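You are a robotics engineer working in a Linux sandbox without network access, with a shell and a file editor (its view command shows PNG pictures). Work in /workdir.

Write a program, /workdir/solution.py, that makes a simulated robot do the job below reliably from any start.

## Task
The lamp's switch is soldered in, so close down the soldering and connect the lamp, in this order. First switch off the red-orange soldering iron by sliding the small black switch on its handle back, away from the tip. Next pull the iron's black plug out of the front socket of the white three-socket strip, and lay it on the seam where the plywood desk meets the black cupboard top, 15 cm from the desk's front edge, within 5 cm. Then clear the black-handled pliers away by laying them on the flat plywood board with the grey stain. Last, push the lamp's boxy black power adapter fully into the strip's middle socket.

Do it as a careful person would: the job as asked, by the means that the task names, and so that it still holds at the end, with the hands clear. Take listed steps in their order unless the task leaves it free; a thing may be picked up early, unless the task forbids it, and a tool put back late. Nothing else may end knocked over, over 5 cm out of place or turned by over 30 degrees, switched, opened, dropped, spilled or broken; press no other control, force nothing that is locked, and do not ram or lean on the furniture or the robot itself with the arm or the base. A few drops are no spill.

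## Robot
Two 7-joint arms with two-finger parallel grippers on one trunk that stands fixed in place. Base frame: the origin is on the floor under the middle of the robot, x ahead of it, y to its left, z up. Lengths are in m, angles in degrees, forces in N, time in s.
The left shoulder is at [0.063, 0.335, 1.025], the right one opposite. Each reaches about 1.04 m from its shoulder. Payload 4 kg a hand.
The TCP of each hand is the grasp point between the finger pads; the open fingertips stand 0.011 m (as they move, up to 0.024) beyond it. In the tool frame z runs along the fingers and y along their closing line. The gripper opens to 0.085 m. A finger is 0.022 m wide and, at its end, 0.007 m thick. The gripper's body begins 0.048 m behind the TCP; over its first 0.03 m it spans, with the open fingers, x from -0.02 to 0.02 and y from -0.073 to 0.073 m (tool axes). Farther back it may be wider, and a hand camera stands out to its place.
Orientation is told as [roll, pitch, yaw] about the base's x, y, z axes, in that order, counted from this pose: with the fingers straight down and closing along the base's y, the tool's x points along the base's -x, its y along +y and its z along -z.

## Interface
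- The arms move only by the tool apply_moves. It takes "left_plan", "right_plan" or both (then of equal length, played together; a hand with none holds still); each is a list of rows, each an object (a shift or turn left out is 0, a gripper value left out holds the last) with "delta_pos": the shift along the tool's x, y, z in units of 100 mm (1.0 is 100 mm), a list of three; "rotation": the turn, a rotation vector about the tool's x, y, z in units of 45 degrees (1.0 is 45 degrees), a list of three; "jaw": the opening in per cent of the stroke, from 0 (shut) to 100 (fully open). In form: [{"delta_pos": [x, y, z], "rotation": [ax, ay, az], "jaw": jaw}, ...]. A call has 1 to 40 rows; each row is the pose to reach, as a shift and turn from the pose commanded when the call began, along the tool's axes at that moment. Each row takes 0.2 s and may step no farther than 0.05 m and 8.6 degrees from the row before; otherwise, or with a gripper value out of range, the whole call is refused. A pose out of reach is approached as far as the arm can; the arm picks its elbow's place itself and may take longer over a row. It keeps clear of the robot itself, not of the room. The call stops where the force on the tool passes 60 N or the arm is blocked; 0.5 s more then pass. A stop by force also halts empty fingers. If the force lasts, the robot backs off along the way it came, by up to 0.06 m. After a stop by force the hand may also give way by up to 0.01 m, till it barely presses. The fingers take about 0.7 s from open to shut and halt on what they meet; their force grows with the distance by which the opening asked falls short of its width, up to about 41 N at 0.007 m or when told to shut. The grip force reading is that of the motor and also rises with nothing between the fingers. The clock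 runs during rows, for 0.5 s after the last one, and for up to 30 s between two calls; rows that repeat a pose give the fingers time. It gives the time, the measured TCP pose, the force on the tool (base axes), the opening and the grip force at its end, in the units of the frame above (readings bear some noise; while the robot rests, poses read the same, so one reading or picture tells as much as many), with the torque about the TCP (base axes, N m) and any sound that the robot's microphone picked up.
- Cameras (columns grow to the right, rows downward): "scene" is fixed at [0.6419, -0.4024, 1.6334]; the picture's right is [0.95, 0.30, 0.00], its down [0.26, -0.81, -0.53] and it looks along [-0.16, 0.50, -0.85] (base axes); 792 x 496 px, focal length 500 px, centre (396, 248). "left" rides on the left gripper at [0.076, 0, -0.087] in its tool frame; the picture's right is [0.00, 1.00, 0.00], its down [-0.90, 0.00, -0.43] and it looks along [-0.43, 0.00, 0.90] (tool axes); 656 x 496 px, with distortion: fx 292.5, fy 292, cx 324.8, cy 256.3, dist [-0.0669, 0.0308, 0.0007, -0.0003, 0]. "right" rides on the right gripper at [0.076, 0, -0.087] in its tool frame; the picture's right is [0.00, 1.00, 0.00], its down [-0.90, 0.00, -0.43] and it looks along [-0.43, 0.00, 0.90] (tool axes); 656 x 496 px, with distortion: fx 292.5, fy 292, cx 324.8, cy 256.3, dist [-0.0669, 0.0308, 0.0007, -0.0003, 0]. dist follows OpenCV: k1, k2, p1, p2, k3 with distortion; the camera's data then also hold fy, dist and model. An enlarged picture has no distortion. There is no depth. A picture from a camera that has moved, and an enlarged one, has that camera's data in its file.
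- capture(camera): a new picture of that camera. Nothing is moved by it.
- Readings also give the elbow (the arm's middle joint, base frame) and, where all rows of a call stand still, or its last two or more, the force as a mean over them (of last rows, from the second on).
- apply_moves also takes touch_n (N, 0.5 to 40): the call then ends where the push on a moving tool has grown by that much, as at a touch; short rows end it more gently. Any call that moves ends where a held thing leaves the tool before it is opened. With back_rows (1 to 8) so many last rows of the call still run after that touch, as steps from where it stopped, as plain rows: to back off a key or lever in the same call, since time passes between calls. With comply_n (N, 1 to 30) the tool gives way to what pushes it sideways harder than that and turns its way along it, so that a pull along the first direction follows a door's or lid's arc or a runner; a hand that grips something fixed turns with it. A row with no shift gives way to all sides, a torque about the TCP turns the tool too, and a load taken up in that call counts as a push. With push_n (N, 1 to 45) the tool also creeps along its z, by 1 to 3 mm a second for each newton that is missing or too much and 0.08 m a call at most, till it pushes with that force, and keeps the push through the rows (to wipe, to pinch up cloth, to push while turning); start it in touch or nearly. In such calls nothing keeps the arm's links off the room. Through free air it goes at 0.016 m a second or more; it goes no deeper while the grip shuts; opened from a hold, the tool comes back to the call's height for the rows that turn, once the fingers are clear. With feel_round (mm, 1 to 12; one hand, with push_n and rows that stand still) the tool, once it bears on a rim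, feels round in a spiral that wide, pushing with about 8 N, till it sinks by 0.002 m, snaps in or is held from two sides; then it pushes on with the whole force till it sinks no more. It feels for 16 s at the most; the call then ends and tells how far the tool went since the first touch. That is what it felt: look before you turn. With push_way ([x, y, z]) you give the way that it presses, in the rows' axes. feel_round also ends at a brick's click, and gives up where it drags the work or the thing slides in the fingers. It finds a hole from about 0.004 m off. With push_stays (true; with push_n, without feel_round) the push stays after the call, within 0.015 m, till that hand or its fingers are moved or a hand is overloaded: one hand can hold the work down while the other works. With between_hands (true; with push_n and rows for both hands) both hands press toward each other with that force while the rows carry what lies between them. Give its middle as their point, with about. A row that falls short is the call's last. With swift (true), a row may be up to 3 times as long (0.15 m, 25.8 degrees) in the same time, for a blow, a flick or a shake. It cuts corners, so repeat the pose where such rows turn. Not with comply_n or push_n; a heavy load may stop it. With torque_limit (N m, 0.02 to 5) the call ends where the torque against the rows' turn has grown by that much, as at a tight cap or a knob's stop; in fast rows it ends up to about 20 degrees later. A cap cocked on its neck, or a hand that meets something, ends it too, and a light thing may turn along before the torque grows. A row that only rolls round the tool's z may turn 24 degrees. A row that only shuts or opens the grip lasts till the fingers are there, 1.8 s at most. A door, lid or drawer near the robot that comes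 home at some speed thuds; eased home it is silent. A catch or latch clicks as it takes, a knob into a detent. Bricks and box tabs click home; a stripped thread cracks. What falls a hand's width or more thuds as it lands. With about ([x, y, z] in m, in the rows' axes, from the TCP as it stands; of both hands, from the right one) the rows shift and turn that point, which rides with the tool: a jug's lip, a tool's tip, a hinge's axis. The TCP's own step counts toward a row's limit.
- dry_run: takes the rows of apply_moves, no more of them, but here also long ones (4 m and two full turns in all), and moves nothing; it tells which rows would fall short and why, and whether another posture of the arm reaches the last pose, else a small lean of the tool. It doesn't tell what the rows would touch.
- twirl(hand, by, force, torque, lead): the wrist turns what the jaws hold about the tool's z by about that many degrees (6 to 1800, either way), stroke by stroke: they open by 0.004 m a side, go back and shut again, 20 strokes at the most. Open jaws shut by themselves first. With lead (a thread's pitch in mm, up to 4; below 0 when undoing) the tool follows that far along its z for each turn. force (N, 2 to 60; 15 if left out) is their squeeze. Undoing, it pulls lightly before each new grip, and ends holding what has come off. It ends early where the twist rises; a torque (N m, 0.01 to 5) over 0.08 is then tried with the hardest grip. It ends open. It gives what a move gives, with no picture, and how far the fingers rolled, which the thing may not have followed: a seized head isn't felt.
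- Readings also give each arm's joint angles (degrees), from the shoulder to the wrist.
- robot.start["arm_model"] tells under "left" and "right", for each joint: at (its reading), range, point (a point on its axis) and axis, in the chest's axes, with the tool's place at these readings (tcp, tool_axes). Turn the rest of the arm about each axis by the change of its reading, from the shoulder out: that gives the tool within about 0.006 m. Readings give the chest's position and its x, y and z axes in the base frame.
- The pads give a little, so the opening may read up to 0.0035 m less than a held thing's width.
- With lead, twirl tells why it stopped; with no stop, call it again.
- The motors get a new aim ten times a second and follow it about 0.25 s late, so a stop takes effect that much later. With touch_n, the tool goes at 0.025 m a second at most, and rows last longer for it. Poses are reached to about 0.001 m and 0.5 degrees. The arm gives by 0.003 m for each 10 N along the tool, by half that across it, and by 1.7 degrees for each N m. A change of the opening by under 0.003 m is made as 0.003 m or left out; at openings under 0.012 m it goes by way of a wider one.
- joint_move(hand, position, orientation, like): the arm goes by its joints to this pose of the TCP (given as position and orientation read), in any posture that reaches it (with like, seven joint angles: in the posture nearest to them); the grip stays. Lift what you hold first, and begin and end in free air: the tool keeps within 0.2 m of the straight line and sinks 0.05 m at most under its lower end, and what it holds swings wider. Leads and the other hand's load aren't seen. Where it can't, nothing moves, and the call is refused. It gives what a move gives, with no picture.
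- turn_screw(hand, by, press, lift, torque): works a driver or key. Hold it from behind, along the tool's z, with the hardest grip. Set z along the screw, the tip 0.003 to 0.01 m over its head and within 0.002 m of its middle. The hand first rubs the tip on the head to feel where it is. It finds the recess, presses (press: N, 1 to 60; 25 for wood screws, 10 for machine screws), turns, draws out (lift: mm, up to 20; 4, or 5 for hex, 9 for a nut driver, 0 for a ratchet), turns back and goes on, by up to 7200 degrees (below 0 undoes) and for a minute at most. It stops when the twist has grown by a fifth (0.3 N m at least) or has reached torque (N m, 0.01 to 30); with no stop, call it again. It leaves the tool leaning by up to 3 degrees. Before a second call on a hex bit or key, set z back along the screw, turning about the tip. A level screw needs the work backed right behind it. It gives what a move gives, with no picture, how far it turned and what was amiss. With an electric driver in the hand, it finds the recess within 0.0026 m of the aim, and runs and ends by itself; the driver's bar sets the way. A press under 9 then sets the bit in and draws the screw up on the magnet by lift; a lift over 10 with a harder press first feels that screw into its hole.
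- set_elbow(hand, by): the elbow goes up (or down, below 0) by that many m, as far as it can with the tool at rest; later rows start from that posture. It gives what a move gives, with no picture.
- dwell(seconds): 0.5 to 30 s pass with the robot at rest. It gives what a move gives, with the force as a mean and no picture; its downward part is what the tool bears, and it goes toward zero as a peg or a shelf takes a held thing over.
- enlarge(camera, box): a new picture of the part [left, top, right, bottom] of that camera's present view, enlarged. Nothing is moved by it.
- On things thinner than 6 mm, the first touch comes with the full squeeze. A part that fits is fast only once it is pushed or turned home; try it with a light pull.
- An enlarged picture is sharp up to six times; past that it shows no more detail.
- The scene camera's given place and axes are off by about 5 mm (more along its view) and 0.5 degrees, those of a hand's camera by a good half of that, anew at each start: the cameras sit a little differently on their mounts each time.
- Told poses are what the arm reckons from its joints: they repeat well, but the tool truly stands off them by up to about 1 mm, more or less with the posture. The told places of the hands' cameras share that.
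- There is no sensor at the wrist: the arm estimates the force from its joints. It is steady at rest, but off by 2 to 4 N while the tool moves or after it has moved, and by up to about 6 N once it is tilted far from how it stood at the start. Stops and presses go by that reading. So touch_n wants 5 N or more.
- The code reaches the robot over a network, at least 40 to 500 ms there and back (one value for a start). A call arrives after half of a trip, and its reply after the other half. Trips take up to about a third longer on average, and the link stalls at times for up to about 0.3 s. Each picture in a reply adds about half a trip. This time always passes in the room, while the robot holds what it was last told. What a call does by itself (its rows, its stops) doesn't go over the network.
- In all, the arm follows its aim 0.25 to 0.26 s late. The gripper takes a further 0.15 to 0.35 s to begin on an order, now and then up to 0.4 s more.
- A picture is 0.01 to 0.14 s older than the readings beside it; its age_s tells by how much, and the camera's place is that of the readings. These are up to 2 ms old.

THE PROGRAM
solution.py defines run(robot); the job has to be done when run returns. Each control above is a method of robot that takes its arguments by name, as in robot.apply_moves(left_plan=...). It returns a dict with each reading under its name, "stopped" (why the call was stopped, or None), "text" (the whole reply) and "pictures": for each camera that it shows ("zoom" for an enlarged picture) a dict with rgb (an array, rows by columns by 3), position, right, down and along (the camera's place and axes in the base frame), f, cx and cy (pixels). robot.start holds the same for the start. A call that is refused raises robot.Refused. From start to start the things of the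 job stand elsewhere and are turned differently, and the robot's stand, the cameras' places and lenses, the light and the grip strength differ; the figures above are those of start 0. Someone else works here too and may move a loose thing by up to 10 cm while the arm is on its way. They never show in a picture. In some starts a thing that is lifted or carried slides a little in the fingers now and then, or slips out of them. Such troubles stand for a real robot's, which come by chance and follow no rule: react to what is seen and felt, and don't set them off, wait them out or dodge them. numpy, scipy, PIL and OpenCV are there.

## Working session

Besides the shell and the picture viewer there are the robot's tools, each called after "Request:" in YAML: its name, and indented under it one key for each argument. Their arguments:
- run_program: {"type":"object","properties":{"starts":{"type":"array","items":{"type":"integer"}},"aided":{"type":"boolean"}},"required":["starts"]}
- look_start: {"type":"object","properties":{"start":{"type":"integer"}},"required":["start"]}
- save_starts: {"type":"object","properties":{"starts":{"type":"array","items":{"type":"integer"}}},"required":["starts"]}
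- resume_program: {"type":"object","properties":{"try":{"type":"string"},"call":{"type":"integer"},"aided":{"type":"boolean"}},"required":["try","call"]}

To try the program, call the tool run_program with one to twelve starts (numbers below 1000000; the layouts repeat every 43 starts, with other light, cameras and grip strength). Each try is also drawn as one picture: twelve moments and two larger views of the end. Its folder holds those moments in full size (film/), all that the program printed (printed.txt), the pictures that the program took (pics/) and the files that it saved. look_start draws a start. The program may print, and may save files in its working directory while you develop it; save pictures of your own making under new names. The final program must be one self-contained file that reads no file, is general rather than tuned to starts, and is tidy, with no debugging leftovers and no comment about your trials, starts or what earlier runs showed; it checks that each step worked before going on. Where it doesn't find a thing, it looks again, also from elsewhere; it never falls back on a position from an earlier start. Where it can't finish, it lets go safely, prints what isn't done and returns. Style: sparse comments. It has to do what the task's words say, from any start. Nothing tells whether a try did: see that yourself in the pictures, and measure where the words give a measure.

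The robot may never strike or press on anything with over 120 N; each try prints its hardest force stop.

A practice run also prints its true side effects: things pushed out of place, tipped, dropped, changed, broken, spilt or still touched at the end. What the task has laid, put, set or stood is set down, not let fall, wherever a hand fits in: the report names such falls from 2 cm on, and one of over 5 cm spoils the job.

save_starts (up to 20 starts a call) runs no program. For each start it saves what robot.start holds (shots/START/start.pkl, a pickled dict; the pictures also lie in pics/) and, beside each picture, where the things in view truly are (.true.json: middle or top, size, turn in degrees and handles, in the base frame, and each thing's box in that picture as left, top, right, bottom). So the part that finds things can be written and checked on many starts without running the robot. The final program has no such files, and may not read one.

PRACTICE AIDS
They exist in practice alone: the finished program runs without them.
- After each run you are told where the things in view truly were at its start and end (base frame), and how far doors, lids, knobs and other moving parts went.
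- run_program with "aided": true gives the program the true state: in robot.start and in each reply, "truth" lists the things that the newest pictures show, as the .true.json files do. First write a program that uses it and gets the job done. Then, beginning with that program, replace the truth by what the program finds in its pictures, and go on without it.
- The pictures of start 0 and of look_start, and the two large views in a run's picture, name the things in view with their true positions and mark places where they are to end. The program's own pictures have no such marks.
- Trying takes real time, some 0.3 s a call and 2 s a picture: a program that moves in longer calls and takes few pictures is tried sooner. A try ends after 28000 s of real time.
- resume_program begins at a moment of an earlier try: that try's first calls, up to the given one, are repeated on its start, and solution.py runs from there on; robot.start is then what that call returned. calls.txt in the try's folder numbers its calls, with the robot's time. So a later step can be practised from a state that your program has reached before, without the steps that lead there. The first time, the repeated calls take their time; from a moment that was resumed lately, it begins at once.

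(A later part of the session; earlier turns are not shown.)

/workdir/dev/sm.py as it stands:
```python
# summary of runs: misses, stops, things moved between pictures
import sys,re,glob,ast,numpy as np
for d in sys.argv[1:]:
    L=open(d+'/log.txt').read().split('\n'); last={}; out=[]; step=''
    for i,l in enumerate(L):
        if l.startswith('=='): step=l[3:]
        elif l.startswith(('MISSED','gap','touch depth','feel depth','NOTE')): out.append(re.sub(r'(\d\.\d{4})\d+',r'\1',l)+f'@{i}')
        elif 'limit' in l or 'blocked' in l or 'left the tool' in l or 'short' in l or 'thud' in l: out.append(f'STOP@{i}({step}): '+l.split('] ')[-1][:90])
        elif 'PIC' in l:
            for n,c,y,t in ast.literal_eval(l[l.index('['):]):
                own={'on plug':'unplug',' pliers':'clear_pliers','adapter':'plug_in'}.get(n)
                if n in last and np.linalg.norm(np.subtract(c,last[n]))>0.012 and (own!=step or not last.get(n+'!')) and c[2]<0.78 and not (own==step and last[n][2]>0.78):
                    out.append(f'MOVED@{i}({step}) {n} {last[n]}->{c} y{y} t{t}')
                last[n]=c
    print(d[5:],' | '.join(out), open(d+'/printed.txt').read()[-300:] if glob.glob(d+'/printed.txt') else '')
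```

View /workdir/dev/m1.png

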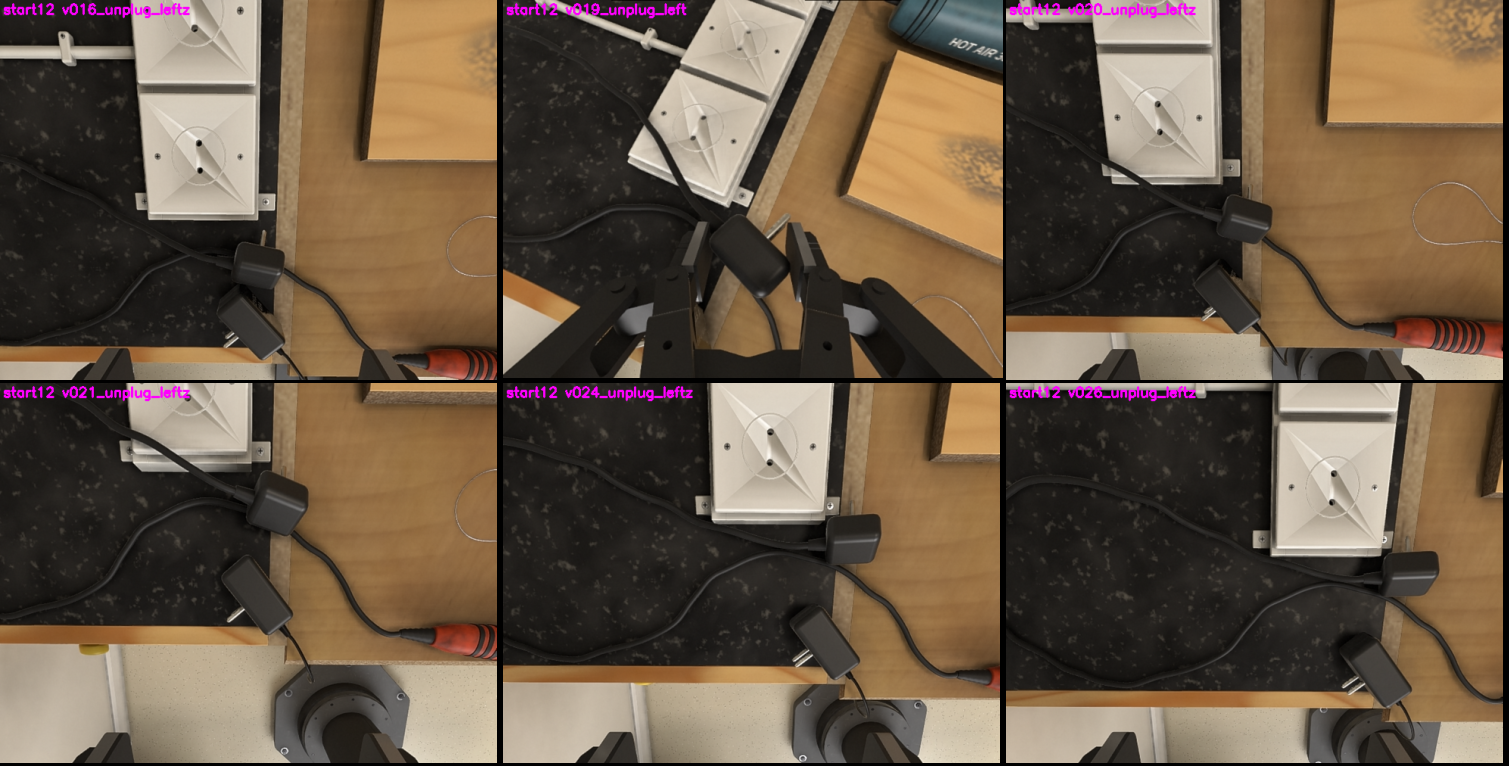

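Request:
run_program:
  starts: [100,101,102,103,104,105,106,107,108,109,110,111]

```text
start 100: the program ran to its end; ended at 264 s after 172 calls; force stops 0; side effects: none; picture: runs/025_start100/film.png
truly, at the start (base frame, m): soldering iron switch middle [0.468, -0.054, 0.784], slid to 0.007 (shut 0.0, open 0.007); soldering iron plug middle [0.655, 0.26, 0.783], turned -180.0 degrees; flat-nose pliers middle [0.574, -0.299, 0.756], turned -90.0 degrees; plywood offcut middle [0.73, 0.02, 0.759], turned -90.0 degrees; lamp power adapter middle [0.516, 0.225, 0.77], turned -58.0 degrees; socket middle [0.745, 0.26, 0.776], turned 180.0 degrees; wired rocker switch middle [0.448, -0.222, 0.759], turned -36.0 degrees; switch wire middle [0.485, -0.194, 0.755]; lamp return wire middle [0.483, -0.189, 0.754]; threaded heat-shrink sleeve middle [0.509, -0.189, 0.757], turned -147.0 degrees; wooden stick middle [0.51, -0.49, 0.752], turned -76.0 degrees
truly, at the end (base frame, m): soldering iron switch middle [0.468, -0.047, 0.784], slid to 0.0 (shut 0.0, open 0.007); soldering iron plug middle [0.602, 0.19, 0.771], turned 178.0 degrees; flat-nose pliers middle [0.706, 0.017, 0.774], turned -8.0 degrees; plywood offcut middle [0.73, 0.02, 0.759], turned -90.0 degrees; lamp power adapter middle [0.745, 0.26, 0.786], turned 0.0 degrees; socket middle [0.745, 0.26, 0.776], turned 180.0 degrees; wired switch rocker middle [0.444, -0.23, 0.766], turned to -8.0 degrees (shut -8.0, open 8.0); wired rocker switch middle [0.448, -0.223, 0.759], turned -36.0 degrees; soldering iron cord middle [0.568, 0.357, 0.756]; switch wire middle [0.485, -0.194, 0.754]; threaded heat-shrink sleeve middle [0.509, -0.191, 0.755], turned -149.0 degrees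; lamp return wire middle [0.484, -0.19, 0.755]; threaded heat-shrink sleeve middle [0.506, -0.186, 0.752], turned -164.0 degrees; lamp lead fork middle [0.527, -0.172, 0.755], turned -131.0 degrees; loose heat-shrink sleeve middle [0.613, -0.156, 0.752], turned -18.0 degrees; wooden stick middle [0.51, -0.49, 0.752], turned -76.0 degrees
truly, parts that move: soldering iron switch slides from 0 (shut) to 7 (open) mm: 7 at the start, -0 to 7 on the way, 0 at the end; pliers handle turns from 0 (shut) to 44 (open) degrees: 41 at the start, 39.6 to 41 on the way, 39.6 at the end; wired switch rocker turns from -8 (shut) to 8 (open) degrees: -8 at the start, -8 to -8 on the way, -8 at the end; heat gun switch slides from 0 (shut) to 9 (open) mm: 0 at the start, 0 to 0 on the way, 0 at the end

start 101: the program ran to its end; ended at 328 s after 170 calls; force stops 0; side effects: none; picture: runs/025_start101/film.png
truly, at the start (base frame, m): soldering iron switch middle [0.418, -0.004, 0.784], slid to 0.007 (shut 0.0, open 0.007); soldering iron plug middle [0.605, 0.31, 0.783], turned 180.0 degrees; flat-nose pliers middle [0.523, -0.249, 0.756], turned -90.0 degrees; plywood offcut middle [0.68, 0.07, 0.759], turned -90.0 degrees; lamp power adapter middle [0.466, 0.275, 0.77], turned -58.0 degrees; socket middle [0.695, 0.31, 0.776], turned 180.0 degrees; lamp lead fork middle [0.477, -0.121, 0.756], turned -131.0 degrees; threaded heat-shrink sleeve middle [0.458, -0.14, 0.757], turned -147.0 degrees; solder spool middle [0.524, -0.043, 0.763], turned -20.0 degrees; switch wire middle [0.435, -0.144, 0.755]; lamp return wire middle [0.433, -0.139, 0.754]; threaded heat-shrink sleeve middle [0.455, -0.136, 0.753], turned -164.0 degrees; wired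 switch rocker middle [0.392, -0.179, 0.765], turned to -8.0 degrees (shut -8.0, open 8.0); soldering iron middle [0.42, 0.011, 0.766], turned -96.0 degrees; wired rocker switch middle [0.398, -0.172, 0.759], turned -36.0 degrees; twisted wire joint middle [0.383, -0.138, 0.751], turned 134.0 degrees
truly, at the end (base frame, m): soldering iron switch middle [0.419, 0.003, 0.784], slid to 0.0 (shut 0.0, open 0.007); soldering iron plug middle [0.549, 0.231, 0.771], turned 177.0 degrees; flat-nose pliers middle [0.655, 0.07, 0.774], turned -10.0 degrees; plywood offcut middle [0.68, 0.07, 0.759], turned -90.0 degrees; lamp power adapter middle [0.695, 0.31, 0.786], turned 0.0 degrees; socket middle [0.695, 0.31, 0.776], turned 180.0 degrees; soldering iron cord middle [0.519, 0.403, 0.756]; wired switch rocker middle [0.394, -0.181, 0.766], turned to -8.0 degrees (shut -8.0, open 8.0); wired rocker switch middle [0.398, -0.173, 0.759], turned -35.0 degrees; spare rocker switch middle [0.556, -0.45, 0.76], turned -65.0 degrees; wooden stick middle [0.46, -0.44, 0.752], turned -76.0 degrees; threaded heat-shrink sleeve middle [0.459, -0.14, 0.755], turned -148.0 degrees; switch wire middle [0.435, -0.144, 0.754]; lamp return wire middle [0.434, -0.14, 0.756]; threaded heat-shrink sleeve middle [0.455, -0.136, 0.752], turned -166.0 degrees; lamp lead fork middle [0.477, -0.122, 0.755], turned -131.0 degrees
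truly, parts that move: soldering iron switch slides from 0 (shut) to 7 (open) mm: 7 at the start, -0 to 7 on the way, 0 at the end; wired switch rocker turns from -8 (shut) to 8 (open) degrees: -8 at the start, -8 to -8 on the way, -8 at the end; pliers handle turns from 0 (shut) to 44 (open) degrees: 41 at the start, 41 to 41.7 on the way, 41.7 at the end; spare switch rocker turns from -8 (shut) to 8 (open) degrees: -8 at the start, -8 to -8 on the way, -8 at the end; heat gun switch slides from 0 (shut) to 9 (open) mm: 0 at the start, 0 to 0 on the way, 0 at the end

start 102: the program ran to its end; ended at 269 s after 168 calls; force stops 0; side effects: none; picture: runs/025_start102/film.png
truly, at the start (base frame, m): soldering iron switch middle [0.468, 0.046, 0.784], slid to 0.007 (shut 0.0, open 0.007); soldering iron plug middle [0.655, 0.36, 0.783], turned 180.0 degrees; flat-nose pliers middle [0.573, -0.199, 0.756], turned -90.0 degrees; plywood offcut middle [0.73, 0.12, 0.759], turned -90.0 degrees; lamp power adapter middle [0.516, 0.325, 0.77], turned -58.0 degrees; socket middle [0.745, 0.36, 0.776], turned 180.0 degrees; wired switch rocker middle [0.442, -0.129, 0.765], turned to -8.0 degrees (shut -8.0, open 8.0); wired rocker switch middle [0.448, -0.122, 0.759], turned -36.0 degrees; soldering iron middle [0.47, 0.061, 0.766], turned -96.0 degrees; soldering iron cord middle [0.576, 0.486, 0.757]; lamp return wire middle [0.483, -0.089, 0.754]; switch wire middle [0.485, -0.094, 0.755]; threaded heat-shrink sleeve middle [0.509, -0.09, 0.757], turned -147.0 degrees; supply return wire middle [0.431, -0.107, 0.737]; threaded heat-shrink sleeve middle [0.505, -0.086, 0.753], turned -164.0 degrees; lamp lead fork middle [0.527,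 -0.071, 0.756], turned -131.0 degrees
truly, at the end (base frame, m): soldering iron switch middle [0.469, 0.053, 0.784], slid to -0.0 (shut 0.0, open 0.007); soldering iron plug middle [0.603, 0.287, 0.771], turned 179.0 degrees; flat-nose pliers middle [0.705, 0.123, 0.774], turned -10.0 degrees; plywood offcut middle [0.73, 0.12, 0.759], turned -90.0 degrees; lamp power adapter middle [0.745, 0.36, 0.786], turned 0.0 degrees; socket middle [0.745, 0.36, 0.776], turned 180.0 degrees; wooden stick middle [0.51, -0.39, 0.752], turned -76.0 degrees; spare switch rocker middle [0.597, -0.404, 0.762], turned to -8.0 degrees (shut -8.0, open 8.0); spare rocker switch middle [0.606, -0.4, 0.76], turned -65.0 degrees; wired switch rocker middle [0.445, -0.132, 0.766], turned to -8.0 degrees (shut -8.0, open 8.0); wired rocker switch middle [0.449, -0.124, 0.759], turned -35.0 degrees; soldering iron cord middle [0.569, 0.456, 0.756]; supply lead middle [0.52, 0.132, 0.739]; switch wire middle [0.486, -0.094, 0.755]; threaded heat-shrink sleeve middle [0.51, -0.09, 0.755], turned -149.0 degrees; lamp return wire middle [0.484, -0.09, 0.756]
truly, parts that move: soldering iron switch slides from 0 (shut) to 7 (open) mm: 7 at the start, -0 to 7 on the way, -0 at the end; wired switch rocker turns from -8 (shut) to 8 (open) degrees: -8 at the start, -8 to -8 on the way, -8 at the end; pliers handle turns from 0 (shut) to 44 (open) degrees: 41 at the start, 41 to 41.5 on the way, 41.2 at the end; spare switch rocker turns from -8 (shut) to 8 (open) degrees: -8 at the start, -8 to -8 on the way, -8 at the end; heat gun switch slides from 0 (shut) to 9 (open) mm: 0 at the start, 0 to 0 on the way, 0 at the end

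start 103: the program ran to its end; ended at 340 s after 180 calls; force stops 0; side effects: none; picture: runs/025_start103/film.png
truly, at the start (base frame, m): soldering iron switch middle [0.468, -0.004, 0.784], slid to 0.007 (shut 0.0, open 0.007); soldering iron plug middle [0.655, 0.31, 0.783], turned 180.0 degrees; flat-nose pliers middle [0.573, -0.249, 0.756], turned -90.0 degrees; plywood offcut middle [0.73, 0.07, 0.759], turned -90.0 degrees; lamp power adapter middle [0.516, 0.275, 0.77], turned -58.0 degrees; socket middle [0.745, 0.31, 0.776], turned 180.0 degrees; lamp lead fork middle [0.527, -0.121, 0.756], turned -131.0 degrees; threaded heat-shrink sleeve middle [0.508, -0.14, 0.757], turned -147.0 degrees; threaded heat-shrink sleeve middle [0.505, -0.136, 0.753], turned -164.0 degrees; switch wire middle [0.485, -0.144, 0.755]; lamp return wire middle [0.483, -0.139, 0.754]; solder spool middle [0.574, -0.043, 0.763], turned -20.0 degrees; wired switch rocker middle [0.442, -0.179, 0.765], turned to -8.0 degrees (shut -8.0, open 8.0); wired rocker switch middle [0.448, -0.172, 0.759], turned -36.0 degrees; loose heat-shrink sleeve middle [0.613, -0.106, 0.752], turned -18.0 degrees; twisted wire joint middle [0.433, -0.138, 0.751], turned 134.0 degrees
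truly, at the end (base frame, m): soldering iron switch middle [0.47, 0.003, 0.784], slid to -0.0 (shut 0.0, open 0.007); soldering iron plug middle [0.604, 0.237, 0.771], turned 180.0 degrees; flat-nose pliers middle [0.707, 0.069, 0.774], turned -9.0 degrees; plywood offcut middle [0.73, 0.07, 0.759], turned -90.0 degrees; lamp power adapter middle [0.745, 0.31, 0.786], turned 0.0 degrees; socket middle [0.745, 0.31, 0.776], turned 180.0 degrees; wired switch rocker middle [0.442, -0.179, 0.765], turned to -8.0 degrees (shut -8.0, open 8.0); wired rocker switch middle [0.448, -0.172, 0.759], turned -35.0 degrees; soldering iron cord middle [0.57, 0.405, 0.756]; wooden stick middle [0.51, -0.44, 0.752], turned -76.0 degrees; threaded heat-shrink sleeve middle [0.509, -0.14, 0.757], turned -146.0 degrees; switch wire middle [0.485, -0.144, 0.755]; lamp return wire middle [0.483, -0.139, 0.756]; threaded heat-shrink sleeve middle [0.505, -0.136, 0.752], turned -165.0 degrees; spare switch rocker middle [0.597, -0.454, 0.762], turned to -8.0 degrees (shut -8.0, open 8.0); spare rocker switch middle [0.606, -0.45, 0.76], turned -65.0 degrees
truly, parts that move: soldering iron switch slides from 0 (shut) to 7 (open) mm: 7 at the start, -0 to 7 on the way, -0 at the end; wired switch rocker turns from -8 (shut) to 8 (open) degrees: -8 at the start, -8 to -8 on the way, -8 at the end; pliers handle turns from 0 (shut) to 44 (open) degrees: 41 at the start, 41 to 41.1 on the way, 41 at the end; spare switch rocker turns from -8 (shut) to 8 (open) degrees: -8 at the start, -8 to -8 on the way, -8 at the end; heat gun switch slides from 0 (shut) to 9 (open) mm: 0 at the start, 0 to 0 on the way, 0 at the end

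start 104: the program ran to its end; ended at 286 s after 171 calls; force stops 0; side effects: none; picture: runs/025_start104/film.png
truly, at the start (base frame, m): soldering iron switch middle [0.418, 0.046, 0.784], slid to 0.007 (shut 0.0, open 0.007); soldering iron plug middle [0.605, 0.36, 0.783], turned 180.0 degrees; flat-nose pliers middle [0.523, -0.199, 0.756], turned -90.0 degrees; plywood offcut middle [0.68, 0.12, 0.759], turned -90.0 degrees; lamp power adapter middle [0.466, 0.325, 0.77], turned -58.0 degrees; socket middle [0.695, 0.36, 0.776], turned 180.0 degrees; soldering iron cord middle [0.526, 0.486, 0.757]; threaded heat-shrink sleeve middle [0.459, -0.09, 0.757], turned -147.0 degrees; lamp lead fork middle [0.477, -0.071, 0.756], turned -131.0 degrees; wired switch rocker middle [0.392, -0.129, 0.765], turned to -8.0 degrees (shut -8.0, open 8.0); switch wire middle [0.435, -0.094, 0.755]; lamp return wire middle [0.433, -0.089, 0.754]; threaded heat-shrink sleeve middle [0.455, -0.086, 0.753], turned -164.0 degrees; wired rocker switch middle [0.398, -0.122, 0.759], turned -36.0 degrees; twisted wire joint middle [0.383, -0.088, 0.751], turned 134.0 degrees; solder spool middle [0.524, 0.007, 0.763], turned -20.0 degrees
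truly, at the end (base frame, m): soldering iron switch middle [0.419, 0.053, 0.784], slid to -0.0 (shut 0.0, open 0.007); soldering iron plug middle [0.553, 0.294, 0.771], turned 179.0 degrees; flat-nose pliers middle [0.655, 0.12, 0.774], turned -9.0 degrees; plywood offcut middle [0.68, 0.12, 0.759], turned -90.0 degrees; lamp power adapter middle [0.695, 0.36, 0.786], turned 0.0 degrees; socket middle [0.695, 0.36, 0.776], turned 180.0 degrees; spare rocker switch middle [0.556, -0.4, 0.76], turned -65.0 degrees; wooden stick middle [0.46, -0.39, 0.752], turned -76.0 degrees; soldering iron cord middle [0.519, 0.458, 0.756]; wired switch rocker middle [0.393, -0.13, 0.766], turned to -8.0 degrees (shut -8.0, open 8.0); wired rocker switch middle [0.398, -0.123, 0.759], turned -35.0 degrees; soldering iron rest middle [0.7, -0.321, 0.777], turned -86.0 degrees; supply lead middle [0.471, 0.132, 0.739]; threaded heat-shrink sleeve middle [0.459, -0.09, 0.757], turned -146.0 degrees; switch wire middle [0.435, -0.094, 0.755]; lamp return wire middle [0.433, -0.089, 0.756]
truly, parts that move: soldering iron switch slides from 0 (shut) to 7 (open) mm: 7 at the start, -0 to 7 on the way, -0 at the end; wired switch rocker turns from -8 (shut) to 8 (open) degrees: -8 at the start, -8 to -8 on the way, -8 at the end; pliers handle turns from 0 (shut) to 44 (open) degrees: 41 at the start, 41 to 41.4 on the way, 41.4 at the end; spare switch rocker turns from -8 (shut) to 8 (open) degrees: -8 at the start, -8 to -8 on the way, -8 at the end; pine drawer slides from 0 (shut) to 360 (open) mm: 0 at the start, 0 to 0 on the way, 0 at the end; heat gun switch slides from 0 (shut) to 9 (open) mm: 0 at the start, 0 to 0 on the way, 0 at the end

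start 105: the program ran to its end; ended at 305 s after 168 calls; force stops 0; side effects: none; picture: runs/025_start105/film.png
truly, at the start (base frame, m): soldering iron switch middle [0.518, -0.004, 0.784], slid to 0.007 (shut 0.0, open 0.007); soldering iron plug middle [0.705, 0.31, 0.783], turned 180.0 degrees; flat-nose pliers middle [0.623, -0.249, 0.756], turned -90.0 degrees; plywood offcut middle [0.78, 0.07, 0.759], turned -90.0 degrees; lamp power adapter middle [0.566, 0.275, 0.77], turned -58.0 degrees; socket middle [0.795, 0.31, 0.776], turned 180.0 degrees; soldering iron cord middle [0.626, 0.436, 0.757]; soldering iron middle [0.52, 0.011, 0.766], turned -96.0 degrees; wired switch rocker middle [0.492, -0.179, 0.765], turned to -8.0 degrees (shut -8.0, open 8.0); wired rocker switch middle [0.498, -0.172, 0.759], turned -36.0 degrees; lamp return wire middle [0.533, -0.139, 0.754]; switch wire middle [0.535, -0.144, 0.755]; threaded heat-shrink sleeve middle [0.558, -0.14, 0.757], turned -147.0 degrees; threaded heat-shrink sleeve middle [0.555, -0.136, 0.753], turned -164.0 degrees; lamp lead fork middle [0.577, -0.121, 0.756], turned -131.0 degrees; supply return wire middle [0.481, -0.157, 0.737]
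truly, at the end (base frame, m): soldering iron switch middle [0.519, 0.003, 0.784], slid to -0.0 (shut 0.0, open 0.007); soldering iron plug middle [0.646, 0.236, 0.771], turned 177.0 degrees; flat-nose pliers middle [0.757, 0.072, 0.774], turned -9.0 degrees; plywood offcut middle [0.78, 0.07, 0.759], turned -90.0 degrees; lamp power adapter middle [0.795, 0.31, 0.786], turned 0.0 degrees; socket middle [0.795, 0.31, 0.776], turned 180.0 degrees; wired switch rocker middle [0.492, -0.18, 0.765], turned to -8.0 degrees (shut -8.0, open 8.0); wired rocker switch middle [0.497, -0.173, 0.759], turned -35.0 degrees; soldering iron cord middle [0.618, 0.405, 0.756]; wooden stick middle [0.56, -0.44, 0.752], turned -76.0 degrees; switch wire middle [0.535, -0.144, 0.754]; lamp return wire middle [0.533, -0.14, 0.755]; threaded heat-shrink sleeve middle [0.559, -0.141, 0.755], turned -148.0 degrees; supply return wire middle [0.477, -0.156, 0.744]; threaded heat-shrink sleeve middle [0.555, -0.136, 0.752], turned -165.0 degrees; lamp lead fork middle [0.577, -0.122, 0.754], turned -131.0 degrees
truly, parts that move: soldering iron switch slides from 0 (shut) to 7 (open) mm: 7 at the start, -0 to 7 on the way, -0 at the end; wired switch rocker turns from -8 (shut) to 8 (open) degrees: -8 at the start, -8 to -8 on the way, -8 at the end; pliers handle turns from 0 (shut) to 44 (open) degrees: 41 at the start, 40.1 to 41 on the way, 40.1 at the end; heat gun switch slides from 0 (shut) to 9 (open) mm: 0 at the start, 0 to 0 on the way, 0 at the end

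start 106: the program ran to its end; ended at 266 s after 161 calls; force stops 0; side effects: none; picture: runs/025_start106/film.png
truly, at the start (base frame, m): soldering iron switch middle [0.468, -0.054, 0.784], slid to 0.007 (shut 0.0, open 0.007); soldering iron plug middle [0.655, 0.26, 0.783], turned -180.0 degrees; flat-nose pliers middle [0.574, -0.299, 0.756], turned -90.0 degrees; plywood offcut middle [0.73, 0.02, 0.759], turned -90.0 degrees; lamp power adapter middle [0.516, 0.225, 0.77], turned -58.0 degrees; socket middle [0.745, 0.26, 0.776], turned 180.0 degrees; pliers handle middle [0.568, -0.36, 0.755], turned to 41.0 degrees (shut 0.0, open 44.0); wired switch rocker middle [0.442, -0.229, 0.765], turned to -8.0 degrees (shut -8.0, open 8.0); wired rocker switch middle [0.448, -0.222, 0.759], turned -36.0 degrees; switch wire middle [0.485, -0.194, 0.755]; threaded heat-shrink sleeve middle [0.509, -0.189, 0.757], turned -147.0 degrees; lamp return wire middle [0.483, -0.189, 0.754]; switch feed wire middle [0.437, -0.223, 0.741]; threaded heat-shrink sleeve middle [0.505, -0.185, 0.753], turned -164.0 degrees; wooden stick middle [0.51, -0.49, 0.752], turned -76.0 degrees; twisted wire joint middle [0.433, -0.188, 0.751], turned 134.0 degrees
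truly, at the end (base frame, m): soldering iron switch middle [0.468, -0.047, 0.784], slid to -0.0 (shut 0.0, open 0.007); soldering iron plug middle [0.599, 0.194, 0.771], turned 177.0 degrees; flat-nose pliers middle [0.71, 0.025, 0.774], turned -12.0 degrees; plywood offcut middle [0.73, 0.02, 0.759], turned -90.0 degrees; lamp power adapter middle [0.745, 0.26, 0.786], turned 0.0 degrees; socket middle [0.745, 0.26, 0.776], turned 180.0 degrees; wired switch rocker middle [0.444, -0.23, 0.766], turned to -8.0 degrees (shut -8.0, open 8.0); wired rocker switch middle [0.448, -0.223, 0.759], turned -36.0 degrees; soldering iron cord middle [0.567, 0.358, 0.756]; switch wire middle [0.486, -0.194, 0.754]; threaded heat-shrink sleeve middle [0.509, -0.191, 0.755], turned -149.0 degrees; lamp return wire middle [0.484, -0.19, 0.756]; threaded heat-shrink sleeve middle [0.506, -0.186, 0.752], turned -164.0 degrees; lamp lead fork middle [0.527, -0.172, 0.755], turned -131.0 degrees; supply return wire middle [0.428, -0.205, 0.746]; loose heat-shrink sleeve middle [0.613, -0.156, 0.752], turned -18.0 degrees
truly, parts that move: soldering iron switch slides from 0 (shut) to 7 (open) mm: 7 at the start, -0 to 7 on the way, -0 at the end; pliers handle turns from 0 (shut) to 44 (open) degrees: 41 at the start, 41 to 42.9 on the way, 42.9 at the end; wired switch rocker turns from -8 (shut) to 8 (open) degrees: -8 at the start, -8 to -8 on the way, -8 at the end; heat gun switch slides from 0 (shut) to 9 (open) mm: 0 at the start, 0 to 0 on the way, 0 at the end

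start 107: the program ran to its end; ended at 260 s after 160 calls; force stops 0; side effects: none; picture: runs/025_start107/film.png
truly, at the start (base frame, m): soldering iron switch middle [0.418, -0.004, 0.784], slid to 0.007 (shut 0.0, open 0.007); soldering iron plug middle [0.605, 0.31, 0.783], turned 180.0 degrees; flat-nose pliers middle [0.523, -0.249, 0.756], turned -90.0 degrees; plywood offcut middle [0.68, 0.07, 0.759], turned -90.0 degrees; lamp power adapter middle [0.466, 0.275, 0.77], turned -58.0 degrees; socket middle [0.695, 0.31, 0.776], turned 180.0 degrees; soldering iron cord middle [0.526, 0.436, 0.757]; soldering iron middle [0.42, 0.011, 0.766], turned -96.0 degrees; wired switch rocker middle [0.392, -0.179, 0.765], turned to -8.0 degrees (shut -8.0, open 8.0); lamp return wire middle [0.433, -0.139, 0.754]; switch wire middle [0.435, -0.144, 0.755]; wired rocker switch middle [0.398, -0.172, 0.759], turned -36.0 degrees; threaded heat-shrink sleeve middle [0.458, -0.14, 0.757], turned -147.0 degrees; lamp lead fork middle [0.477, -0.121, 0.756], turned -131.0 degrees; solder spool middle [0.524, -0.043, 0.763], turned -20.0 degrees; threaded heat-shrink sleeve middle [0.455, -0.136, 0.753], turned -164.0 degrees
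truly, at the end (base frame, m): soldering iron switch middle [0.419, 0.003, 0.784], slid to -0.0 (shut 0.0, open 0.007); soldering iron plug middle [0.555, 0.237, 0.771], turned -179.0 degrees; flat-nose pliers middle [0.656, 0.066, 0.774], turned -9.0 degrees; plywood offcut middle [0.68, 0.07, 0.759], turned -90.0 degrees; lamp power adapter middle [0.696, 0.31, 0.786], turned 0.0 degrees; socket middle [0.695, 0.31, 0.776], turned 180.0 degrees; soldering iron cord middle [0.52, 0.405, 0.756]; wired switch rocker middle [0.396, -0.182, 0.766], turned to -8.0 degrees (shut -8.0, open 8.0); wired rocker switch middle [0.399, -0.174, 0.759], turned -34.0 degrees; spare rocker switch middle [0.556, -0.45, 0.76], turned -65.0 degrees; wooden stick middle [0.46, -0.44, 0.752], turned -76.0 degrees; threaded heat-shrink sleeve middle [0.459, -0.14, 0.755], turned -148.0 degrees; switch wire middle [0.435, -0.144, 0.755]; lamp return wire middle [0.433, -0.14, 0.756]; threaded heat-shrink sleeve middle [0.454, -0.136, 0.752], turned -166.0 degrees; lamp lead fork middle [0.477, -0.122, 0.755], turned -131.0 degrees
truly, parts that move: soldering iron switch slides from 0 (shut) to 7 (open) mm: 7 at the start, -0 to 7 on the way, -0 at the end; wired switch rocker turns from -8 (shut) to 8 (open) degrees: -8 at the start, -8 to -8 on the way, -8 at the end; pliers handle turns from 0 (shut) to 44 (open) degrees: 41 at the start, 41 to 41.5 on the way, 41.5 at the end; spare switch rocker turns from -8 (shut) to 8 (open) degrees: -8 at the start, -8 to -8 on the way, -8 at the end; heat gun switch slides from 0 (shut) to 9 (open) mm: 0 at the start, 0 to 0 on the way, 0 at the end

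start 108: the program ran to its end; ended at 317 s after 192 calls; force stops 0; side effects: none; picture: runs/025_start108/film.png
truly, at the start (base frame, m): soldering iron switch middle [0.468, 0.046, 0.784], slid to 0.007 (shut 0.0, open 0.007); soldering iron plug middle [0.655, 0.36, 0.783], turned -180.0 degrees; flat-nose pliers middle [0.574, -0.199, 0.756], turned -90.0 degrees; plywood offcut middle [0.73, 0.12, 0.759], turned -90.0 degrees; lamp power adapter middle [0.516, 0.325, 0.77], turned -58.0 degrees; socket middle [0.745, 0.36, 0.776], turned 180.0 degrees; soldering iron cord middle [0.576, 0.486, 0.757]; wired switch rocker middle [0.442, -0.129, 0.765], turned to -8.0 degrees (shut -8.0, open 8.0); wired rocker switch middle [0.448, -0.122, 0.759], turned -36.0 degrees; switch wire middle [0.485, -0.094, 0.755]; lamp return wire middle [0.483, -0.089, 0.754]; soldering iron middle [0.47, 0.061, 0.766], turned -96.0 degrees; threaded heat-shrink sleeve middle [0.509, -0.089, 0.757], turned -147.0 degrees; supply return wire middle [0.431, -0.107, 0.737]; threaded heat-shrink sleeve middle [0.505, -0.085, 0.753], turned -164.0 degrees; lamp lead fork middle [0.527, -0.071, 0.756], turned -131.0 degrees
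truly, at the end (base frame, m): soldering iron switch middle [0.468, 0.053, 0.784], slid to -0.0 (shut 0.0, open 0.007); soldering iron plug middle [0.578, 0.289, 0.771], turned 168.0 degrees; flat-nose pliers middle [0.709, 0.126, 0.774], turned -12.0 degrees; plywood offcut middle [0.73, 0.12, 0.759], turned -90.0 degrees; lamp power adapter middle [0.745, 0.36, 0.786], turned 0.0 degrees; socket middle [0.745, 0.36, 0.776], turned 180.0 degrees; wooden stick middle [0.51, -0.39, 0.752], turned -76.0 degrees; spare switch rocker middle [0.597, -0.404, 0.762], turned to -8.0 degrees (shut -8.0, open 8.0); spare rocker switch middle [0.606, -0.4, 0.76], turned -65.0 degrees; wired switch rocker middle [0.444, -0.131, 0.766], turned to -8.0 degrees (shut -8.0, open 8.0); wired rocker switch middle [0.448, -0.123, 0.759], turned -36.0 degrees; soldering iron cord middle [0.566, 0.455, 0.756]; supply lead middle [0.52, 0.133, 0.739]; switch wire middle [0.485, -0.094, 0.754]; threaded heat-shrink sleeve middle [0.51, -0.09, 0.755], turned -149.0 degrees; lamp return wire middle [0.484, -0.09, 0.756]
truly, parts that move: soldering iron switch slides from 0 (shut) to 7 (open) mm: 7 at the start, -0 to 7 on the way, -0 at the end; wired switch rocker turns from -8 (shut) to 8 (open) degrees: -8 at the start, -8 to -8 on the way, -8 at the end; pliers handle turns from 0 (shut) to 44 (open) degrees: 41 at the start, 41 to 42.8 on the way, 42.6 at the end; spare switch rocker turns from -8 (shut) to 8 (open) degrees: -8 at the start, -8 to -8 on the way, -8 at the end; heat gun switch slides from 0 (shut) to 9 (open) mm: 0 at the start, 0 to 0 on the way, 0 at the end

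start 109: the program ran to its end; ended at 308 s after 180 calls; force stops 0; side effects: none; picture: runs/025_start109/film.png
truly, at the start (base frame, m): soldering iron switch middle [0.468, -0.004, 0.784], slid to 0.007 (shut 0.0, open 0.007); soldering iron plug middle [0.655, 0.31, 0.783], turned 180.0 degrees; flat-nose pliers middle [0.573, -0.249, 0.756], turned -90.0 degrees; plywood offcut middle [0.73, 0.07, 0.759], turned -90.0 degrees; lamp power adapter middle [0.516, 0.275, 0.77], turned -58.0 degrees; socket middle [0.745, 0.31, 0.776], turned 180.0 degrees; wired switch rocker middle [0.442, -0.179, 0.765], turned to -8.0 degrees (shut -8.0, open 8.0); wired rocker switch middle [0.448, -0.172, 0.759], turned -36.0 degrees; switch wire middle [0.485, -0.144, 0.755]; lamp return wire middle [0.483, -0.139, 0.754]; threaded heat-shrink sleeve middle [0.508, -0.14, 0.757], turned -147.0 degrees; threaded heat-shrink sleeve middle [0.505, -0.136, 0.753], turned -164.0 degrees; lamp lead fork middle [0.527, -0.121, 0.756], turned -131.0 degrees; soldering iron middle [0.47, 0.011, 0.766], turned -96.0 degrees; switch feed wire middle [0.437, -0.173, 0.741]; supply return wire middle [0.431, -0.157, 0.737]
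truly, at the end (base frame, m): soldering iron switch middle [0.469, 0.003, 0.784], slid to -0.0 (shut 0.0, open 0.007); soldering iron plug middle [0.599, 0.235, 0.771], turned 177.0 degrees; flat-nose pliers middle [0.709, 0.077, 0.774], turned -11.0 degrees; plywood offcut middle [0.73, 0.07, 0.759], turned -90.0 degrees; lamp power adapter middle [0.745, 0.31, 0.786], turned 0.0 degrees; socket middle [0.745, 0.31, 0.776], turned 180.0 degrees; wired switch rocker middle [0.445, -0.182, 0.766], turned to -8.0 degrees (shut -8.0, open 8.0); wired rocker switch middle [0.449, -0.174, 0.759], turned -34.0 degrees; soldering iron cord middle [0.568, 0.405, 0.756]; wooden stick middle [0.51, -0.44, 0.752], turned -76.0 degrees; switch wire middle [0.485, -0.144, 0.754]; lamp return wire middle [0.483, -0.14, 0.755]; threaded heat-shrink sleeve middle [0.509, -0.14, 0.755], turned -148.0 degrees; spare switch rocker middle [0.597, -0.454, 0.762], turned to -8.0 degrees (shut -8.0, open 8.0); threaded heat-shrink sleeve middle [0.504, -0.136, 0.752], turned -165.0 degrees; spare rocker switch middle [0.606, -0.45, 0.76], turned -65.0 degrees
truly, parts that move: soldering iron switch slides from 0 (shut) to 7 (open) mm: 7 at the start, -0 to 7 on the way, -0 at the end; wired switch rocker turns from -8 (shut) to 8 (open) degrees: -8 at the start, -8 to -8 on the way, -8 at the end; pliers handle turns from 0 (shut) to 44 (open) degrees: 41 at the start, 41 to 42.7 on the way, 42.7 at the end; spare switch rocker turns from -8 (shut) to 8 (open) degrees: -8 at the start, -8 to -8 on the way, -8 at the end; heat gun switch slides from 0 (shut) to 9 (open) mm: 0 at the start, 0 to 0 on the way, 0 at the end

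start 110: the program ran to its end; ended at 316 s after 189 calls; force stops 0; side effects: none; picture: runs/025_start110/film.png
truly, at the start (base frame, m): soldering iron switch middle [0.418, 0.046, 0.784], slid to 0.007 (shut 0.0, open 0.007); soldering iron plug middle [0.605, 0.36, 0.783], turned 180.0 degrees; flat-nose pliers middle [0.523, -0.199, 0.756], turned -90.0 degrees; plywood offcut middle [0.68, 0.12, 0.759], turned -90.0 degrees; lamp power adapter middle [0.466, 0.325, 0.77], turned -58.0 degrees; socket middle [0.695, 0.36, 0.776], turned 180.0 degrees; threaded heat-shrink sleeve middle [0.459, -0.09, 0.757], turned -147.0 degrees; lamp lead fork middle [0.477, -0.071, 0.756], turned -131.0 degrees; switch wire middle [0.435, -0.094, 0.755]; wired switch rocker middle [0.392, -0.129, 0.765], turned to -8.0 degrees (shut -8.0, open 8.0); lamp return wire middle [0.433, -0.089, 0.754]; threaded heat-shrink sleeve middle [0.455, -0.086, 0.753], turned -164.0 degrees; wired rocker switch middle [0.398, -0.122, 0.759], turned -36.0 degrees; twisted wire joint middle [0.383, -0.088, 0.751], turned 134.0 degrees; solder spool middle [0.524, 0.007, 0.763], turned -20.0 degrees; loose heat-shrink sleeve middle [0.563, -0.056, 0.752], turned -18.0 degrees
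truly, at the end (base frame, m): soldering iron switch middle [0.418, 0.053, 0.784], slid to -0.0 (shut 0.0, open 0.007); soldering iron plug middle [0.572, 0.297, 0.771], turned 178.0 degrees; flat-nose pliers middle [0.655, 0.116, 0.774], turned -8.0 degrees; plywood offcut middle [0.68, 0.12, 0.759], turned -90.0 degrees; lamp power adapter middle [0.695, 0.36, 0.786], turned 0.0 degrees; socket middle [0.695, 0.36, 0.776], turned 180.0 degrees; spare rocker switch middle [0.556, -0.4, 0.76], turned -65.0 degrees; wooden stick middle [0.46, -0.39, 0.752], turned -76.0 degrees; soldering iron cord middle [0.524, 0.458, 0.758]; wired switch rocker middle [0.394, -0.13, 0.766], turned to -8.0 degrees (shut -8.0, open 8.0); wired rocker switch middle [0.399, -0.123, 0.759], turned -35.0 degrees; soldering iron rest middle [0.7, -0.321, 0.777], turned -86.0 degrees; supply lead middle [0.47, 0.133, 0.739]; threaded heat-shrink sleeve middle [0.459, -0.09, 0.755], turned -149.0 degrees; switch wire middle [0.435, -0.094, 0.754]; soldering iron middle [0.419, 0.06, 0.766], turned -95.0 degrees
truly, parts that move: soldering iron switch slides from 0 (shut) to 7 (open) mm: 7 at the start, -0 to 7 on the way, -0 at the end; wired switch rocker turns from -8 (shut) to 8 (open) degrees: -8 at the start, -8 to -8 on the way, -8 at the end; pliers handle turns from 0 (shut) to 44 (open) degrees: 41 at the start, 40.1 to 41 on the way, 40.1 at the end; spare switch rocker turns from -8 (shut) to 8 (open) degrees: -8 at the start, -8 to -8 on the way, -8 at the end; heat gun switch slides from 0 (shut) to 9 (open) mm: 0 at the start, 0 to 0 on the way, 0 at the end; pine drawer slides from 0 (shut) to 360 (open) mm: 0 at the start, 0 to 0 on the way, 0 at the end

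start 111: the program ran to its end; ended at 271 s after 159 calls; force stops 0; side effects: none; picture: runs/025_start111/film.png
truly, at the start (base frame, m): soldering iron switch middle [0.518, -0.004, 0.784], slid to 0.007 (shut 0.0, open 0.007); soldering iron plug middle [0.705, 0.31, 0.783], turned 180.0 degrees; flat-nose pliers middle [0.623, -0.249, 0.756], turned -90.0 degrees; plywood offcut middle [0.78, 0.07, 0.759], turned -90.0 degrees; lamp power adapter middle [0.566, 0.275, 0.77], turned -58.0 degrees; socket middle [0.795, 0.31, 0.776], turned 180.0 degrees; wired switch rocker middle [0.492, -0.179, 0.765], turned to -8.0 degrees (shut -8.0, open 8.0); soldering iron cord middle [0.626, 0.436, 0.757]; wired rocker switch middle [0.498, -0.172, 0.759], turned -36.0 degrees; switch wire middle [0.535, -0.144, 0.755]; lamp return wire middle [0.533, -0.139, 0.754]; threaded heat-shrink sleeve middle [0.558, -0.14, 0.757], turned -147.0 degrees; supply return wire middle [0.481, -0.157, 0.737]; threaded heat-shrink sleeve middle [0.555, -0.136, 0.753], turned -164.0 degrees; lamp lead fork middle [0.577, -0.121, 0.756], turned -131.0 degrees; threaded heat-shrink sleeve middle [0.479, -0.175, 0.732], turned 165.0 degrees
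truly, at the end (base frame, m): soldering iron switch middle [0.518, 0.003, 0.784], slid to -0.0 (shut 0.0, open 0.007); soldering iron plug middle [0.649, 0.234, 0.771], turned 177.0 degrees; flat-nose pliers middle [0.755, 0.075, 0.774], turned -10.0 degrees; plywood offcut middle [0.78, 0.07, 0.759], turned -90.0 degrees; lamp power adapter middle [0.795, 0.31, 0.786], turned 0.0 degrees; socket middle [0.795, 0.31, 0.776], turned 180.0 degrees; wired switch rocker middle [0.493, -0.18, 0.765], turned to -8.0 degrees (shut -8.0, open 8.0); wired rocker switch middle [0.498, -0.173, 0.759], turned -35.0 degrees; soldering iron cord middle [0.618, 0.404, 0.756]; wooden stick middle [0.56, -0.44, 0.752], turned -76.0 degrees; switch wire middle [0.535, -0.144, 0.755]; lamp return wire middle [0.533, -0.139, 0.756]; threaded heat-shrink sleeve middle [0.559, -0.14, 0.757], turned -146.0 degrees; supply return wire middle [0.477, -0.155, 0.745]; threaded heat-shrink sleeve middle [0.555, -0.136, 0.752], turned -164.0 degrees; lamp lead fork middle [0.577, -0.122, 0.756], turned -131.0 degrees
truly, parts that move: soldering iron switch slides from 0 (shut) to 7 (open) mm: 7 at the start, -0 to 7 on the way, -0 at the end; wired switch rocker turns from -8 (shut) to 8 (open) degrees: -8 at the start, -8 to -8 on the way, -8 at the end; pliers handle turns from 0 (shut) to 44 (open) degrees: 41 at the start, 41 to 41.8 on the way, 41.8 at the end; heat gun switch slides from 0 (shut) to 9 (open) mm: 0 at the start, 0 to 0 on the way, 0 at the end
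```

```bash
cd /workdir && cp solution.py dev/sol_025.py && python3 dev/sm.py runs/025_* | cut -c1-700
```

```text
025_start100 NOTE held [-0.8 -0.  -0.8]@149 | touch depth 0.0010@153 | feel depth 0.0135@156 | gap -0.0007 24.7 True@177 
025_start101 NOTE held [ 0.4 -0.   2. ]@146 | touch depth 0.0009@150 | feel depth 0.0156@153 | gap -0.0006 27.7 True@174 
025_start102 NOTE held [-0.8 -0.   0. ]@143 | touch depth 0.0013@147 | feel depth 0.0153@150 | gap 0.0006 33.1999 True@173 
025_start103 MISSED the left hand didn't get to its place@80 | NOTE held [0.  0.  0.4]@150 | touch depth 0.0052@153 | feel depth 0.0131@156 | gap 2.6835e-05 33.2 True@186 
025_start104 MISSED the left hand didn't get to its place@79 | NOTE held [0.8 0.  1.6]@149 | touch depth 0.0008@152 | feel depth 0.0144@155 | gap -0.0008 27.2 True@177 
025_start105 NOTE held [-1.2  0.   0. ]@138 | touch depth 0.0057@141 | feel depth 0.0131@144 | gap 0.0002 31.5 True@173 
025_start106 NOTE held [-0.8 -0.   2. ]@140 | touch depth 0.0072@143 | feel depth 0.0153@146 | gap -0.0024 25.5 True@166 
025_start107 NOTE held [0.  0.  0.8]@139 | touch depth 0.0080@142 | feel depth 0.0153@145 | gap -0.0014 27.2000 True@165 
025_start108 NOTE held [-1.2  0.   3.6]@170 | touch depth 0.0005@174 | feel depth 0.0138@177 | gap -0.0003 26.5999 True@197 
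025_start109 NOTE held [ 0.   0.  -3.6]@155 | touch depth 0.0024@159 | feel depth 0.0154@162 | gap 0.0002 30.9 True@185 
025_start110 STOP@90(unplug): stopped in row 7 (left hand): the held thing left the tool; the commanded pose is now the  | MISSED it slipped out of the fingers@91 | MISSED the left hand didn't get to its place@114 | NOTE held [1.2 0.  0.4]@171 | touch depth 0.0061@174 | feel depth 0.0133@177 | gap -0.0004 28.1 True@196 
025_start111 NOTE held [ 0.   0.  -1.2]@137 | touch depth 0.0078@140 | feel depth 0.0146@143 | gap -0.0003 24.3 True@164 
```

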